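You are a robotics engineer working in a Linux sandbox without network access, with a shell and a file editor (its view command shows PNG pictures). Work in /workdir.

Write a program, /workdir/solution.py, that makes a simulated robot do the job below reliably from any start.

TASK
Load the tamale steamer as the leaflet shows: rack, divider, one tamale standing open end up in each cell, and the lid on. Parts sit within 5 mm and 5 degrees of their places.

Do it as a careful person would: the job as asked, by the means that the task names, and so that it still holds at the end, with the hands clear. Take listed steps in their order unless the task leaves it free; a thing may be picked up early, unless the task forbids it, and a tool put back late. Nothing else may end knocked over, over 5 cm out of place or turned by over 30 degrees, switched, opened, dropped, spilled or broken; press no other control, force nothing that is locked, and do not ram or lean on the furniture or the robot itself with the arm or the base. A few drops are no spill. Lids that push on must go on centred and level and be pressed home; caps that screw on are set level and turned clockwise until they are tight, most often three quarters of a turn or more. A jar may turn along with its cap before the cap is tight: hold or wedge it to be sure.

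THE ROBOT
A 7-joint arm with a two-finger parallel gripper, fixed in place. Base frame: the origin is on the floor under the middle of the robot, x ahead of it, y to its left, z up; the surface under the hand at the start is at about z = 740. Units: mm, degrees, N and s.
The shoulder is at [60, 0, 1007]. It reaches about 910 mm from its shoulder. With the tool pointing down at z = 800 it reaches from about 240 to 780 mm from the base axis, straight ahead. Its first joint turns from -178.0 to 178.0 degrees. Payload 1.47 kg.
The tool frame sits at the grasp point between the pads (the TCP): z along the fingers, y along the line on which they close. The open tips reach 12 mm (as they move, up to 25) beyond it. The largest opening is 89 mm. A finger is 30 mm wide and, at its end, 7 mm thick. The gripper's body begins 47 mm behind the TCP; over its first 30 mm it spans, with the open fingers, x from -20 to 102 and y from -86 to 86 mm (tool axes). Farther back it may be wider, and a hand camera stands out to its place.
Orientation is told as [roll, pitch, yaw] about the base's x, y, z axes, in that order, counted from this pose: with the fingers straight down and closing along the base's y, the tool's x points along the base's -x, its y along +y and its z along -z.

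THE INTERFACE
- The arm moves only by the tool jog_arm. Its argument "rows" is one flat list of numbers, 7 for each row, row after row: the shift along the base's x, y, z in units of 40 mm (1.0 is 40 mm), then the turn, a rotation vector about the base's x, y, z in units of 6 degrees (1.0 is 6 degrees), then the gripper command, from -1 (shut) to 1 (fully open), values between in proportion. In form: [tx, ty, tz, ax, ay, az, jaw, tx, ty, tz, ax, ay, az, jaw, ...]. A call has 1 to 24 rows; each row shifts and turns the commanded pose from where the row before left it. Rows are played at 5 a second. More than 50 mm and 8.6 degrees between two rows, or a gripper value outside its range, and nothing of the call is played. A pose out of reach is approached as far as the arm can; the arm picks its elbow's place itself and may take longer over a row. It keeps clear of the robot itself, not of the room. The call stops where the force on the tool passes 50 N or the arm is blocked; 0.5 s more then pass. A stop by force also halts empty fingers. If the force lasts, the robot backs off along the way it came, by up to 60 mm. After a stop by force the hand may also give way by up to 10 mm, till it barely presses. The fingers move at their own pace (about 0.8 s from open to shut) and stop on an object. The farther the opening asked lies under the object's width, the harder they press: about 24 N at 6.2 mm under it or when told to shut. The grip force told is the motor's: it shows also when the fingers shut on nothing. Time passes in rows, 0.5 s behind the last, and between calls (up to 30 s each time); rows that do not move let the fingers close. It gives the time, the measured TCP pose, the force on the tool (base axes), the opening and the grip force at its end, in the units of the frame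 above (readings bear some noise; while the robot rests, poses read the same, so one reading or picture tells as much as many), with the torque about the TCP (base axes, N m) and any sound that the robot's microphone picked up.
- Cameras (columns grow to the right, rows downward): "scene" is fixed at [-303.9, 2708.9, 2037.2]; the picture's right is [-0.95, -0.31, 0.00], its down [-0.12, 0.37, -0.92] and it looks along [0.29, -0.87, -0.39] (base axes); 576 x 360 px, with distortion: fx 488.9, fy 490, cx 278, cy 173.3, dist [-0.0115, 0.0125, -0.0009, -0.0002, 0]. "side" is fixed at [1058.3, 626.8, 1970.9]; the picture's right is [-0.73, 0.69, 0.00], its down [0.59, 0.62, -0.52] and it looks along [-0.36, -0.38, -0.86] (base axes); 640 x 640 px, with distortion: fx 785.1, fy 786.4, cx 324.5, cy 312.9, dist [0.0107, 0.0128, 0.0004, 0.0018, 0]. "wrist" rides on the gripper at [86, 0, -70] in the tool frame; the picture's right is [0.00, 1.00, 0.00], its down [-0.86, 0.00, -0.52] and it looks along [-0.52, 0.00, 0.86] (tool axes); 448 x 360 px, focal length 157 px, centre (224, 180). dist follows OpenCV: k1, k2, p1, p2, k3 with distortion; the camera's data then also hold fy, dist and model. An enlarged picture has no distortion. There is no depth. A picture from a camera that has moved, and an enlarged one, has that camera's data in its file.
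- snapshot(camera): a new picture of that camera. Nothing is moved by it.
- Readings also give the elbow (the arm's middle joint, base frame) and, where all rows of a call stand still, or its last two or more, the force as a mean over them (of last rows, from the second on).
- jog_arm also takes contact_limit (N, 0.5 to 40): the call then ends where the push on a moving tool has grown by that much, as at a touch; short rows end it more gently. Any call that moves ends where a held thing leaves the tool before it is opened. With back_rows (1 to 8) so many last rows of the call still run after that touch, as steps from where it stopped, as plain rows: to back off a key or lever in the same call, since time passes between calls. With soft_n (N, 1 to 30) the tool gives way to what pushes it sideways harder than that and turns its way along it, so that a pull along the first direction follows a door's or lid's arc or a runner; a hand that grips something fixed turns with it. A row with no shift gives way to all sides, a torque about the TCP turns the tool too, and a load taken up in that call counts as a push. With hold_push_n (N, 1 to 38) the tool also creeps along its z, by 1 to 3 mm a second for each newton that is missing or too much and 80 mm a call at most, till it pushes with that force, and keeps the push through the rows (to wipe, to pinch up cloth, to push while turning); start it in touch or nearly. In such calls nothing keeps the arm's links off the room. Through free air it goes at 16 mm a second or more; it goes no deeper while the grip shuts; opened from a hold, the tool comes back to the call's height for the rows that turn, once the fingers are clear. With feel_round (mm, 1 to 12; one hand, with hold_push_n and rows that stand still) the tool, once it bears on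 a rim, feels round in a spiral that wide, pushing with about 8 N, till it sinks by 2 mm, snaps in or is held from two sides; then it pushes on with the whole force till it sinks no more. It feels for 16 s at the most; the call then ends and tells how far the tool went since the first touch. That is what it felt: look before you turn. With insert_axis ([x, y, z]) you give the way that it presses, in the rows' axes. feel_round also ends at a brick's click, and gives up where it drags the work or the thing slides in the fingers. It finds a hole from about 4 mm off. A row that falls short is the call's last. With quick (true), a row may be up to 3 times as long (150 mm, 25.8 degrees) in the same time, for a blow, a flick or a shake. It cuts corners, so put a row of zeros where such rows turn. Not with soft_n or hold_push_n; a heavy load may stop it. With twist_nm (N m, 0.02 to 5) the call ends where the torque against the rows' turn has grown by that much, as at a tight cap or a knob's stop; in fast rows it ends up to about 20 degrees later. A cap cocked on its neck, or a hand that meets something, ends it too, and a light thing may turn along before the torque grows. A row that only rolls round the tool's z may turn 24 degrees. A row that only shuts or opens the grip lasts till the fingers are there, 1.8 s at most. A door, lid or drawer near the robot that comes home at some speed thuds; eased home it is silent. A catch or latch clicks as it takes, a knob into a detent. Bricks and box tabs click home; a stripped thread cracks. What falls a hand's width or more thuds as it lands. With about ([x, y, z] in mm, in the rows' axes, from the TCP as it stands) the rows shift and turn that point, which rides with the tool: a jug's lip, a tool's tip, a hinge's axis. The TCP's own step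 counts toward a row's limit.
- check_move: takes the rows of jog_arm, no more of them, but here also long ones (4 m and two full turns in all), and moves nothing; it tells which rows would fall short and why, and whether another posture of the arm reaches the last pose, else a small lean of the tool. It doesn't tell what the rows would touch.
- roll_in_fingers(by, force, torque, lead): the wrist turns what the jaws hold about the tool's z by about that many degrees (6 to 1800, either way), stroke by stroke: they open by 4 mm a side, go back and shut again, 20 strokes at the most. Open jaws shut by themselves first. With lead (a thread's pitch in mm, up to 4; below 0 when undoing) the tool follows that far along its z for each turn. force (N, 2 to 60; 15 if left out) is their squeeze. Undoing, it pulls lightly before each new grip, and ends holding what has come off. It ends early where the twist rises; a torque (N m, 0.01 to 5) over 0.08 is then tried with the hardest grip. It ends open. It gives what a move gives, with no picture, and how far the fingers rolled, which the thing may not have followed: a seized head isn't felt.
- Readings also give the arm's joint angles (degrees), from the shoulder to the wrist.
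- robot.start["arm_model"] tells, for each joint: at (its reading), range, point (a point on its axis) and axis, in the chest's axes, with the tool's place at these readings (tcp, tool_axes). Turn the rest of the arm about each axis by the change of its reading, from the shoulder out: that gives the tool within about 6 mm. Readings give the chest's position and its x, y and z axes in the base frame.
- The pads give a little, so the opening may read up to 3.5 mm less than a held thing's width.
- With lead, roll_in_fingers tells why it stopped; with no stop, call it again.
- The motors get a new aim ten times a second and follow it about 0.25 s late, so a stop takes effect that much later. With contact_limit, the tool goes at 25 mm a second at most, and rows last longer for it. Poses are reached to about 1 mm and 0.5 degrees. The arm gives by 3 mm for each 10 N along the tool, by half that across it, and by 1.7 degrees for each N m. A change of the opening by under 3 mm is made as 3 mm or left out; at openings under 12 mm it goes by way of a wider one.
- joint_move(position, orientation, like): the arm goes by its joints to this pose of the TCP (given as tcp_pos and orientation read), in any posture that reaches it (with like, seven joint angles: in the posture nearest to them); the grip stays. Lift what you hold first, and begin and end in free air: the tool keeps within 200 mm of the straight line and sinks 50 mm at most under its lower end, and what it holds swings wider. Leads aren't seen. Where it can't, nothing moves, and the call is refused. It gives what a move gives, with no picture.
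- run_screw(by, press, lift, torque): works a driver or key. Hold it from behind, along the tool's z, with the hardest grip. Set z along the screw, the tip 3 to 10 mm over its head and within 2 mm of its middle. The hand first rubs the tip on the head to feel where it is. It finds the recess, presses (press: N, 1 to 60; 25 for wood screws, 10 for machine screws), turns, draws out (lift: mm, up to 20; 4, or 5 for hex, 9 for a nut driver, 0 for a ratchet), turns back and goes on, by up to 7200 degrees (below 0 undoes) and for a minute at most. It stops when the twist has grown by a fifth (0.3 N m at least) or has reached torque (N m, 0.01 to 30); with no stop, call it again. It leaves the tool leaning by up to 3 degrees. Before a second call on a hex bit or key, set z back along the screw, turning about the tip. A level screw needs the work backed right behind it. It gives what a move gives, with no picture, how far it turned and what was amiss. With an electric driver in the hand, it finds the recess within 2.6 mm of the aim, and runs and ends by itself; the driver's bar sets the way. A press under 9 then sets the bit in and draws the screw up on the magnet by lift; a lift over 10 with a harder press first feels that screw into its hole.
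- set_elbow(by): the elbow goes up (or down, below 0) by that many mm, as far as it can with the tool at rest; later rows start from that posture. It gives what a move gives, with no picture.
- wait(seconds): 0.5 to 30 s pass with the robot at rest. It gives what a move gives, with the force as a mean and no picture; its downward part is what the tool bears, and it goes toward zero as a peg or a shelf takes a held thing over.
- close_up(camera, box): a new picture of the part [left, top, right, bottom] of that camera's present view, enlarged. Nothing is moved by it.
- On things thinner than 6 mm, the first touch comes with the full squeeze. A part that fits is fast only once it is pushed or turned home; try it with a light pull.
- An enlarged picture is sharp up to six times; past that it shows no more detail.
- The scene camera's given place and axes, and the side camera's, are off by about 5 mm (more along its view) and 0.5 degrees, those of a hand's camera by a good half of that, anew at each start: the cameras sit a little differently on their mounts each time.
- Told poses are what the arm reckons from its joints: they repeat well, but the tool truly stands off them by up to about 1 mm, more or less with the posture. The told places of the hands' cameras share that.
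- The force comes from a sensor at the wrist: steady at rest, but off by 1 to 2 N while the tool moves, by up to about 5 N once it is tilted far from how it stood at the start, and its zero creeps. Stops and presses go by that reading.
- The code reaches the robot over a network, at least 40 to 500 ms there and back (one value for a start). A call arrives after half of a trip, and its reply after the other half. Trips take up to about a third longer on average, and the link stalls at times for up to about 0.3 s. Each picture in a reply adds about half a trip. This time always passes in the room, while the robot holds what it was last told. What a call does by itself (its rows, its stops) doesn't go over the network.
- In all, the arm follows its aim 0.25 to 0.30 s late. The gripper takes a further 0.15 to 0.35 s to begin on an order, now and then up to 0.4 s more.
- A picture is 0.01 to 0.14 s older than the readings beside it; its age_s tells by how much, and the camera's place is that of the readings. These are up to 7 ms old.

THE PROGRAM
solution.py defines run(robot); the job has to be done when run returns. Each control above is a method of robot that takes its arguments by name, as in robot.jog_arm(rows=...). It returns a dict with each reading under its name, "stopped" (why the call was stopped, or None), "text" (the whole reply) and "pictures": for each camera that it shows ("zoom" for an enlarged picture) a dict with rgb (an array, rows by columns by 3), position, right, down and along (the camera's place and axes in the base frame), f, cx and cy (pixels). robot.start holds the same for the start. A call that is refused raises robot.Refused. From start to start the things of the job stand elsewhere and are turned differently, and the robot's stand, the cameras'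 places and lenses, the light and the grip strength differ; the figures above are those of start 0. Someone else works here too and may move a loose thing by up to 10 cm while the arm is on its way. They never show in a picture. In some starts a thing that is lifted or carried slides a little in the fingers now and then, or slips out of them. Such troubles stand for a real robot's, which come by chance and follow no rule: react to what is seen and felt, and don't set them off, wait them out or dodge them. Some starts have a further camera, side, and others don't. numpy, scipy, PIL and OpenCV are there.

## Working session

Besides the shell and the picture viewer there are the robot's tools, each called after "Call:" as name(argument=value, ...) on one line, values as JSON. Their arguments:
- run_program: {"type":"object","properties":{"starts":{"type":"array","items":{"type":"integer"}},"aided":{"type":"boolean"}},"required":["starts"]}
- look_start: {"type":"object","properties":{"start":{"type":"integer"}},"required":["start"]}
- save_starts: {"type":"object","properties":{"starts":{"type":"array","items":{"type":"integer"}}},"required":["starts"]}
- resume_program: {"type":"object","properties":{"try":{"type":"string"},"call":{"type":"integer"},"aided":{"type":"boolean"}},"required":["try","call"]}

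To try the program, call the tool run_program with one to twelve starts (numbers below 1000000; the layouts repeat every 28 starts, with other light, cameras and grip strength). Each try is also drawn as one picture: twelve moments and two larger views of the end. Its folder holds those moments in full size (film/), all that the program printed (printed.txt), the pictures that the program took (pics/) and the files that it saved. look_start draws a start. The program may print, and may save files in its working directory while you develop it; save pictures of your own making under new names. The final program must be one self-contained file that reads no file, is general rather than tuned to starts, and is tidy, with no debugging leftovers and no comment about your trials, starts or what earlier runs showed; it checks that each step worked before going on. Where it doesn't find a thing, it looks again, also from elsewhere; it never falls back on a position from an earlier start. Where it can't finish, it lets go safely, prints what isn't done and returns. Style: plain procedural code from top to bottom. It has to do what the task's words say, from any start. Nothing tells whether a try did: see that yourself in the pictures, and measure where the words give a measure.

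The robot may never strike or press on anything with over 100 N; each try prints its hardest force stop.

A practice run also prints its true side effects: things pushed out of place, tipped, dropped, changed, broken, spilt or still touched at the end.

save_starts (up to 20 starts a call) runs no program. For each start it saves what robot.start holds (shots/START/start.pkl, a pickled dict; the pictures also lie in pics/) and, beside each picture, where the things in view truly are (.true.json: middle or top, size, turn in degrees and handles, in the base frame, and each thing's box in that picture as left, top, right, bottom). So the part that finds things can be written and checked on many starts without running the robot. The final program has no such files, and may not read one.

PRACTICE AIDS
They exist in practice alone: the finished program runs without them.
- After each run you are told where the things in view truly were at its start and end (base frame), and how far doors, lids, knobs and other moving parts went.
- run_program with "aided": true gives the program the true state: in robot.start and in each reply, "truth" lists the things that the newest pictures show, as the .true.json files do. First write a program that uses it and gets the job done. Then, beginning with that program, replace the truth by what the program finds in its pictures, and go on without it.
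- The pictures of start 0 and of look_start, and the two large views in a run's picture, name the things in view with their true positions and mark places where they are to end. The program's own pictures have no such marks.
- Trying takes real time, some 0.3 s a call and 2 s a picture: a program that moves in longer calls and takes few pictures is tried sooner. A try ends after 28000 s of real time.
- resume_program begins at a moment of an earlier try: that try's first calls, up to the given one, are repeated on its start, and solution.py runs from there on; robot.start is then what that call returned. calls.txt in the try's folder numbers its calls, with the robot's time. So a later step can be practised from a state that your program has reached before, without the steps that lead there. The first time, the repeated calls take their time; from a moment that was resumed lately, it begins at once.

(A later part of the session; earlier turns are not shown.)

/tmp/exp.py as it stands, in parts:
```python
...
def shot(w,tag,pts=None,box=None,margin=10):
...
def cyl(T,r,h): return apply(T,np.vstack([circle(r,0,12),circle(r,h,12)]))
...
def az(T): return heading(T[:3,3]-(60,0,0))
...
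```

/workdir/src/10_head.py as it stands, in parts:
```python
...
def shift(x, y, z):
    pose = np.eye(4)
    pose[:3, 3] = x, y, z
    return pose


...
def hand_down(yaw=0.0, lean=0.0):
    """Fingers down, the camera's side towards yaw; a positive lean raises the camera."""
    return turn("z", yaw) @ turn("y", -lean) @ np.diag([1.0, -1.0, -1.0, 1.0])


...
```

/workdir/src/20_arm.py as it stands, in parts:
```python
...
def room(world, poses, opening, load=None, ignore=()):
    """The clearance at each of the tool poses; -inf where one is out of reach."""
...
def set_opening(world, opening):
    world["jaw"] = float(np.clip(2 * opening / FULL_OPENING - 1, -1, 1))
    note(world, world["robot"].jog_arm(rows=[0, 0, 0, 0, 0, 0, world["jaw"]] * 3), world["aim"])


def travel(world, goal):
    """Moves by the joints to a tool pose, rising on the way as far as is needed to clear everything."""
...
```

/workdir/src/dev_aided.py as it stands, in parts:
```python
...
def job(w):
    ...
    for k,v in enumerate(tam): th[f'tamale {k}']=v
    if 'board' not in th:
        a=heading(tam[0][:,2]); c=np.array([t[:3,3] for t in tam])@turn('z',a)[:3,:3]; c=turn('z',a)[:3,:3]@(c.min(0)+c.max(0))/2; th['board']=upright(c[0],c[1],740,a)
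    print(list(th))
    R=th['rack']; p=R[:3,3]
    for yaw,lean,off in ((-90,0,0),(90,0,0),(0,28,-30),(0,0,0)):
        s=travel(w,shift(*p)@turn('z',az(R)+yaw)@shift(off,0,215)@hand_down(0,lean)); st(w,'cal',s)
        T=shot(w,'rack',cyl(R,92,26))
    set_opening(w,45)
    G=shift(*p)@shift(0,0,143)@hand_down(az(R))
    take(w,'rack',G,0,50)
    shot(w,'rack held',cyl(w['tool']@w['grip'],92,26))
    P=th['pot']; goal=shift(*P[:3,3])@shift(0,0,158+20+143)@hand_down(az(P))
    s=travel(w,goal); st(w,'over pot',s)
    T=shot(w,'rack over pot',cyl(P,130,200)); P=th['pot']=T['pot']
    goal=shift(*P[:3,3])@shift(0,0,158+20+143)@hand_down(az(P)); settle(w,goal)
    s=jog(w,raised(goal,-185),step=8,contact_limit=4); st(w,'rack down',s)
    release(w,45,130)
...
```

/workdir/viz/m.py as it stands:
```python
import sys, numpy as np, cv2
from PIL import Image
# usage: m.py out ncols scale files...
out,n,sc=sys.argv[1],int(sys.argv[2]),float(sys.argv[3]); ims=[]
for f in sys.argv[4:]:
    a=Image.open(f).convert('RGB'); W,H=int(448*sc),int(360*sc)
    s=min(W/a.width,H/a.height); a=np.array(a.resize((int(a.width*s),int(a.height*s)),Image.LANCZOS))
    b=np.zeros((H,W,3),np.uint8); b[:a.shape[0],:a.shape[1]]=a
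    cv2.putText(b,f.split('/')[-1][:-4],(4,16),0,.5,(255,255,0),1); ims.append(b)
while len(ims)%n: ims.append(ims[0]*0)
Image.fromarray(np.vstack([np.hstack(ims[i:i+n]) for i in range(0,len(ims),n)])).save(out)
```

Call:
run_program(starts=[2], aided=true)

```text
start 2: the program ran to its end; ended at 107 s after 59 calls; force stops 0; side effects: steamer tamale broken; picture: runs/010_start2/film.png
truly, at the start (base frame, mm): steamer pot middle [425.0, 7.0, 819.0], turned -1.0 degrees; steamer rack middle [365.0, -202.0, 814.0], turned -180.0 degrees; steamer divider middle [725.0, -187.0, 796.0], turned 77.0 degrees; husk tamale middle [357.0, 447.0, 768.0], turned -83.0 degrees; husk tamale middle [367.0, 370.0, 768.0], turned -83.0 degrees; husk tamale middle [377.0, 292.0, 768.0], turned -83.0 degrees; husk tamale middle [386.0, 215.0, 768.0], turned -83.0 degrees; husk tamale middle [509.0, 427.0, 768.0], turned -83.0 degrees; husk tamale middle [519.0, 349.0, 768.0], turned -83.0 degrees; husk tamale middle [528.0, 272.0, 768.0], turned -83.0 degrees; steamer lid middle [414.0, -483.0, 766.0], turned -42.0 degrees; tamale board middle [446.0, 340.0, 746.0], turned -83.0 degrees
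truly, at the end (base frame, mm): steamer pot middle [425.0, 7.0, 819.0], turned -1.0 degrees; steamer rack middle [365.0, -202.0, 814.0], turned -180.0 degrees; steamer divider middle [725.0, -187.0, 796.0], turned 77.0 degrees; husk tamale middle [357.0, 447.0, 768.0], turned -83.0 degrees; husk tamale middle [367.0, 370.0, 768.0], turned -83.0 degrees; husk tamale middle [377.0, 292.0, 768.0], turned -83.0 degrees; husk tamale middle [387.0, 215.0, 768.0], turned -83.0 degrees; husk tamale middle [509.0, 427.0, 768.0], turned -83.0 degrees; husk tamale middle [519.0, 349.0, 768.0], turned -83.0 degrees; husk tamale middle [528.0, 272.0, 768.0], turned -83.0 degrees; steamer lid middle [426.0, 7.0, 916.0], turned 13.0 degrees
s asked; the commanded pose now lies on the row's line, as far along as the tool got
time_s: 102.5
tcp_pos: [425.3, 7.2, 946.6]
orientation: [0.0, 0.1, -178.8]
wrist_force: [-0.8, 0.0, 0.1]
moment: [0.02, -0.07, -0.02]
grip_width: 33.5
finger_force: 27.9
joint angles: [0.8, -18.9, 0.3, 139.5, 0.2, 59.2, -0.2]
elbow: [15.2, -0.0, 1300.9]
joints allow a turn about the tool's z of: [230.0, -230.0]
chest position: [-0.1, 0.0, 1007.1]
chest axes: [[1.0, 0.0, 0.0], [0.0, 1.0, 0.0], [0.0, 0.0, 1.0]]
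stopped in row 4: the force on the tool changed by as much as was asked; the commanded pose now lies on the row's line, as far along as the tool got
 104.8 open           [425.5, 7.1, 946.6] [0.0, 0.1, -178.8] F [-0.7, 0.0, -0.1] w 65.7 0.0 q [0.8, -18.8, 0.3, 139.5, 0.2, 59.2, -0.2] 
 106.9 up             [424.8, 7.2, 1066.6] [0.0, 0.1, -178.8] F [-0.5, 0.1, -0.1] w 65.7 0.1 q [0.7, -22.4, 0.3, 122.6, 0.2, 79.6, -0.2] 
[{'name': 'steamer pot', 'centre': [425.0, 7.0, 819.0], 'size': [257.0, 193.0, 158.0], 'yaw': -1.0, 'tilt': 0, 'foot_top_z': [740.0, 898.0]}, {'name': 'steamer rack', 'centre': [365.0, -202.0, 814.0], 'size': [180.0, 180.0, 148.0], 'yaw': -180.0, 'tilt': 0, 'foot_top_z': [740.0, 888.0]}, {'name': 'steamer divider', 'centre': [725.0, -187.0, 796.0], 'size': [168.0, 172.0, 112.0], 'yaw': 77.0, 'tilt': 0, 'foot_top_z': [740.0, 852.0]}, {'name': 'husk tamale', 'centre': [357.0, 447.0, 768.0], 'size': [47.0, 33.0, 114.0], 'yaw': -83.0, 'tilt': 90, 'foot_top_z': [752.0, 785.0]}, {'name': 'husk tamale', 'centre': [367.0, 370.0, 768.0], 'size': [47.0, 33.0, 114.0], 'yaw': -83.0, 'tilt': 90, 'foot_top_z': [752.0, 785.0]}, {'name': 'husk tamale', 'centre': [377.0, 292.0, 768.0], 'size': [47.0, 33.0, 114.0], 'yaw': -83.0, 'tilt': 90, 'foot_top_z': [752.0, 785.0]}, {'name': 'husk tamale', 'centre': [387.0, 215.0, 768.0], 'size': [47.0, 33.0, 114.0], 'yaw': -83.0, 'tilt': 90, 'foot_top_z': [752.0, 785.0]}, {'name': 'husk tamale', 'centre': [509.0, 427.0, 768.0], 'size': [47.0, 33.0, 114.0], 'yaw': -83.0, 'tilt': 90, 'foot_top_z': [752.0, 785.0]}, {'name': 'husk tamale', 'centre': [519.0, 349.0, 768.0], 'size': [47.0, 33.0, 114.0], 'yaw': -83.0, 'tilt': 90, 'foot_top_z': [752.0, 785.0]}, {'name': 'husk tamale', 'centre': [528.0, 272.0, 768.0], 'size': [47.0, 33.0, 114.0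], 'yaw': -83.0, 'tilt': 90, 'foot_top_z': [752.0, 785.0]}, {'name': 'steamer lid', 'centre': [426.0, 7.0, 916.0], 'size': [196.0, 196.0, 53.0], 'yaw': 13.0, 'tilt': 0, 'foot_top_z': [890.0, 943.0]}]
```

```bash
cd /workdir && grep -E "^ +[0-9]" runs/010_start2/printed.txt | cut -c1-135; python3 viz/m.py /tmp/a.png 4 1 $(ls runs/010_start2/pics/*zoom.png | sed -n '4,11p')
```

```text
   4.6 survey         [445.3, -270.3, 1190.0] [-0.1, 15.1, 145.1] F [-0.4, -0.2, -0.4] w 88.8 0.0 q [-34.0, -10.7, -0.9, 96.2, -0.1, 79
   7.4 survey         [529.2, 23.7, 1189.6] [0.0, 14.9, -177.1] F [0.1, -0.1, 0.2] w 88.8 0.2 q [2.0, -10.7, 0.8, 96.2, 0.2, 79.5, -0.1
   9.5 survey         [439.9, 275.8, 1190.5] [0.1, 15.1, -143.8] F [-0.4, 0.1, 0.0] w 88.8 0.1 q [36.7, -10.8, -0.6, 96.3, -0.2, 79.4, 
  20.7 grip 46        [390.5, 215.2, 782.2] [-0.2, -10.1, -173.0] F [-0.2, 0.3, 0.0] w 46.4 0.5 q [31.4, 11.3, -0.1, 136.1, 6.4, 42.0, 
  25.2 grip 45        [390.4, 215.1, 782.5] [-0.2, -10.1, -173.0] F [-0.3, 0.4, -0.2] w 43.2 0.1 q [31.4, 11.2, -0.1, 136.1, 6.5, 42.0,
  28.9 grip 44        [390.3, 215.1, 782.3] [-0.2, -10.1, -173.0] F [-0.2, 0.5, 0.2] w 44.9 3.1 q [31.4, 11.2, -0.1, 136.1, 6.5, 42.0, 
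  32.8 grip 44        [390.3, 215.1, 782.4] [-0.2, -10.1, -173.0] F [-0.3, 0.3, 0.1] w 44.9 3.2 q [31.4, 11.2, -0.1, 136.1, 6.5, 42.0, 
  37.0 grip 43.5      [390.3, 215.1, 782.5] [-0.2, -10.1, -173.0] F [-0.2, 0.3, 0.3] w 44.9 2.8 q [31.4, 11.2, -0.1, 136.1, 6.5, 42.1, 
  40.7 grip 43.5      [390.3, 215.5, 781.6] [-0.2, -10.1, -173.0] F [-0.1, 0.1, 0.0] w 44.9 3.3 q [31.4, 11.3, -0.1, 136.1, 6.5, 41.9, 
  44.4 grip 43        [390.4, 215.5, 781.8] [-0.2, -10.1, -173.0] F [-0.2, 0.2, 0.5] w 44.5 4.1 q [31.4, 11.3, -0.1, 136.1, 6.5, 42.0, 
  48.4 grip 43        [390.4, 215.5, 782.0] [-0.2, -10.1, -173.0] F [-0.2, 0.2, 0.2] w 44.5 3.7 q [31.4, 11.3, -0.1, 136.1, 6.5, 42.0, 
  52.1 grip 42        [390.6, 215.4, 782.3] [-0.2, -10.1, -173.0] F [-0.2, 0.2, 0.4] w 44.5 4.5 q [31.4, 11.3, -0.1, 136.0, 6.5, 42.1, 
  56.4 grip 41        [390.7, 215.5, 782.6] [-0.2, -10.1, -173.0] F [-0.1, 0.3, 0.0] w 43.6 7.8 q [31.4, 11.2, -0.1, 136.0, 6.5, 42.1, 
  60.7 grip 39        [390.9, 215.5, 783.0] [-0.2, -10.1, -173.0] F [-0.9, -0.1, 2.8] w 43.2 13.3 q [31.3, 11.2, -0.1, 136.0, 6.5, 42.2
  65.6 grip 35        [391.0, 215.3, 782.5] [-0.2, -10.1, -173.0] F [-0.7, -0.3, 2.5] w 40.8 17.4 q [31.4, 11.3, -0.1, 136.0, 6.5, 42.1
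  69.5 grip 0         [391.3, 215.7, 782.4] [-0.2, -10.1, -173.0] F [-0.3, -0.1, 0.4] w 38.7 25.3 q [31.4, 11.3, -0.1, 136.0, 6.5, 42.0
  84.5 over lid       [413.3, -483.2, 907.3] [0.2, -0.1, 126.3] F [-0.1, -0.4, -0.2] w 65.7 0.0 q [-52.8, 27.8, -1.2, 89.3, 0.4, 63.0, 
  90.0 down           [414.0, -482.8, 796.5] [0.2, -0.2, 126.4] F [-0.6, 0.0, -0.1] w 65.7 0.1 q [-52.3, 36.3, -1.7, 95.2, 1.0, 48.7, -
  92.2 grip           [413.9, -482.9, 796.8] [0.1, 0.1, 126.4] F [-0.4, -0.1, 0.0] w 33.5 27.7 q [-52.4, 36.1, -1.6, 95.5, 1.2, 48.3, -
  93.6 lift           [414.3, -483.0, 846.8] [0.1, 0.0, 126.4] F [-0.2, -0.1, -1.9] w 33.5 27.7 q [-52.1, 31.7, -2.0, 93.7, 1.2, 54.6, 
  98.2 over pot       [425.0, 7.4, 980.0] [0.0, 0.1, -178.8] F [-0.9, -0.4, -1.8] w 33.5 27.7 q [0.8, -20.7, 0.3, 135.5, 0.2, 65.2, -0.
 101.0 lid down       [425.7, 7.0, 946.6] [0.0, 0.2, -178.8] F [-1.1, -0.3, 0.5] w 33.5 28.1 q [0.8, -18.9, 0.3, 139.5, 0.2, 59.2, -0.2
 102.5 lid press      [425.3, 7.2, 946.6] [0.0, 0.1, -178.8] F [-0.8, 0.0, 0.1] w 33.5 27.9 q [0.8, -18.9, 0.3, 139.5, 0.2, 59.2, -0.2]
 104.8 open           [425.5, 7.1, 946.6] [0.0, 0.1, -178.8] F [-0.7, 0.0, -0.1] w 65.7 0.0 q [0.8, -18.8, 0.3, 139.5, 0.2, 59.2, -0.2]
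 106.9 up             [424.8, 7.2, 1066.6] [0.0, 0.1, -178.8] F [-0.5, 0.1, -0.1] w 65.7 0.1 q [0.7, -22.4, 0.3, 122.6, 0.2, 79.6, -0.2
```

View /tmp/a.png

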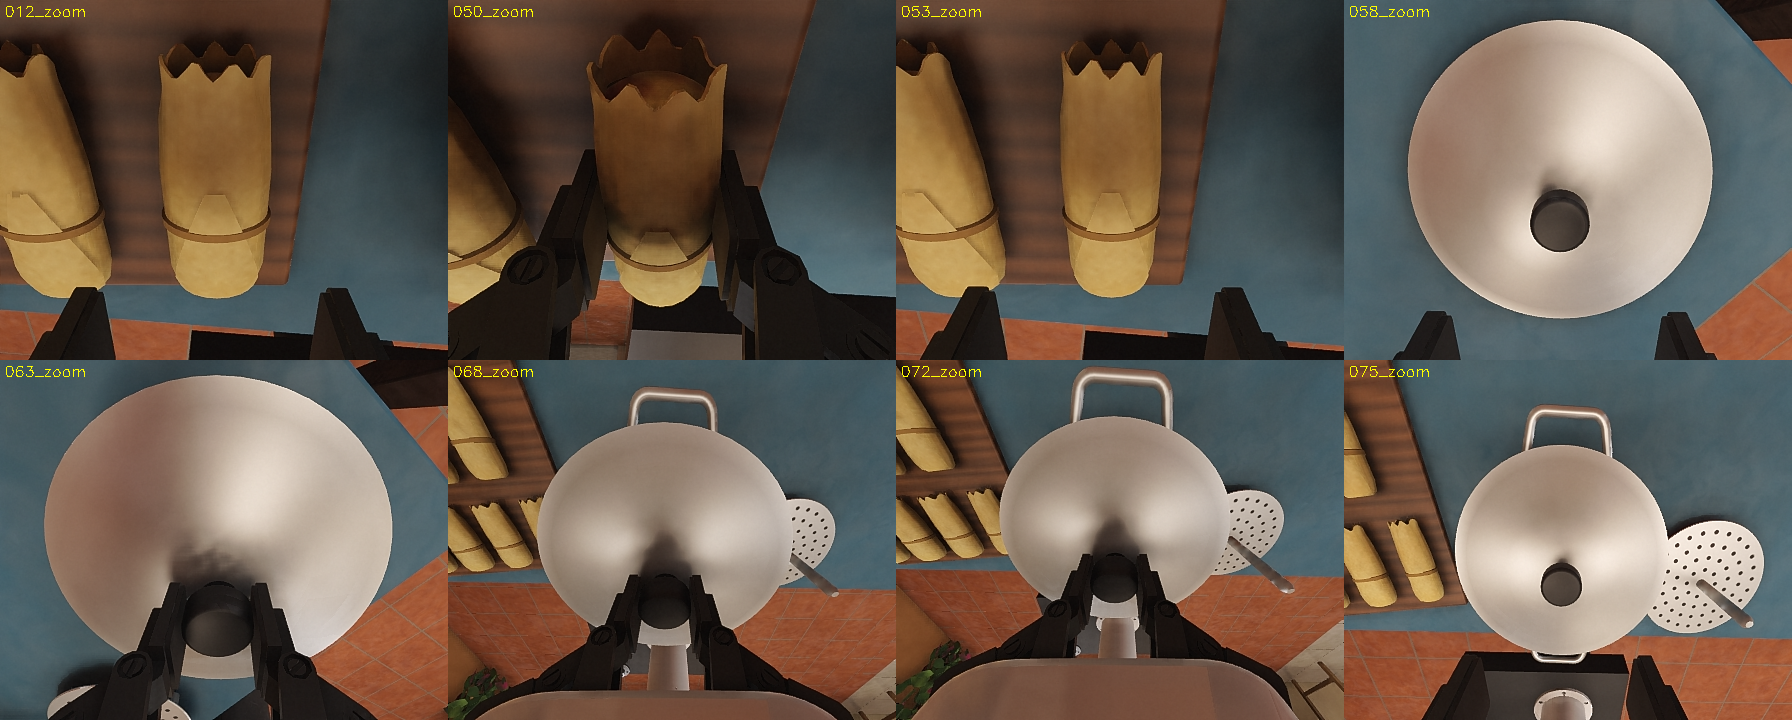

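```bash
cd /workdir && python3 - <<'E'
s=open('src/dev_aided.py').read()
a=s.index("    set_opening(w,45)\n    G=shift(*p)")
s=s[:a]+'''    for n,h,r,top in (('pot',270,130,158),('divider',194,92,112),('lid',167,100,30)):
        D=th[n]
        for lean in (0,5,10,15,20,25):
            G=shift(*D[:3,3])@shift(0,0,h)@hand_down(az(D),lean)
            if room(w,[G],88).min()>5: break
        travel(w,G); shot(w,n,cyl(D,r,top))
'''
open('/tmp/exp.py','w').write(s)
E
cat src/10_head.py src/20_arm.py /tmp/exp.py > solution.py
```

```text
(no output)
```

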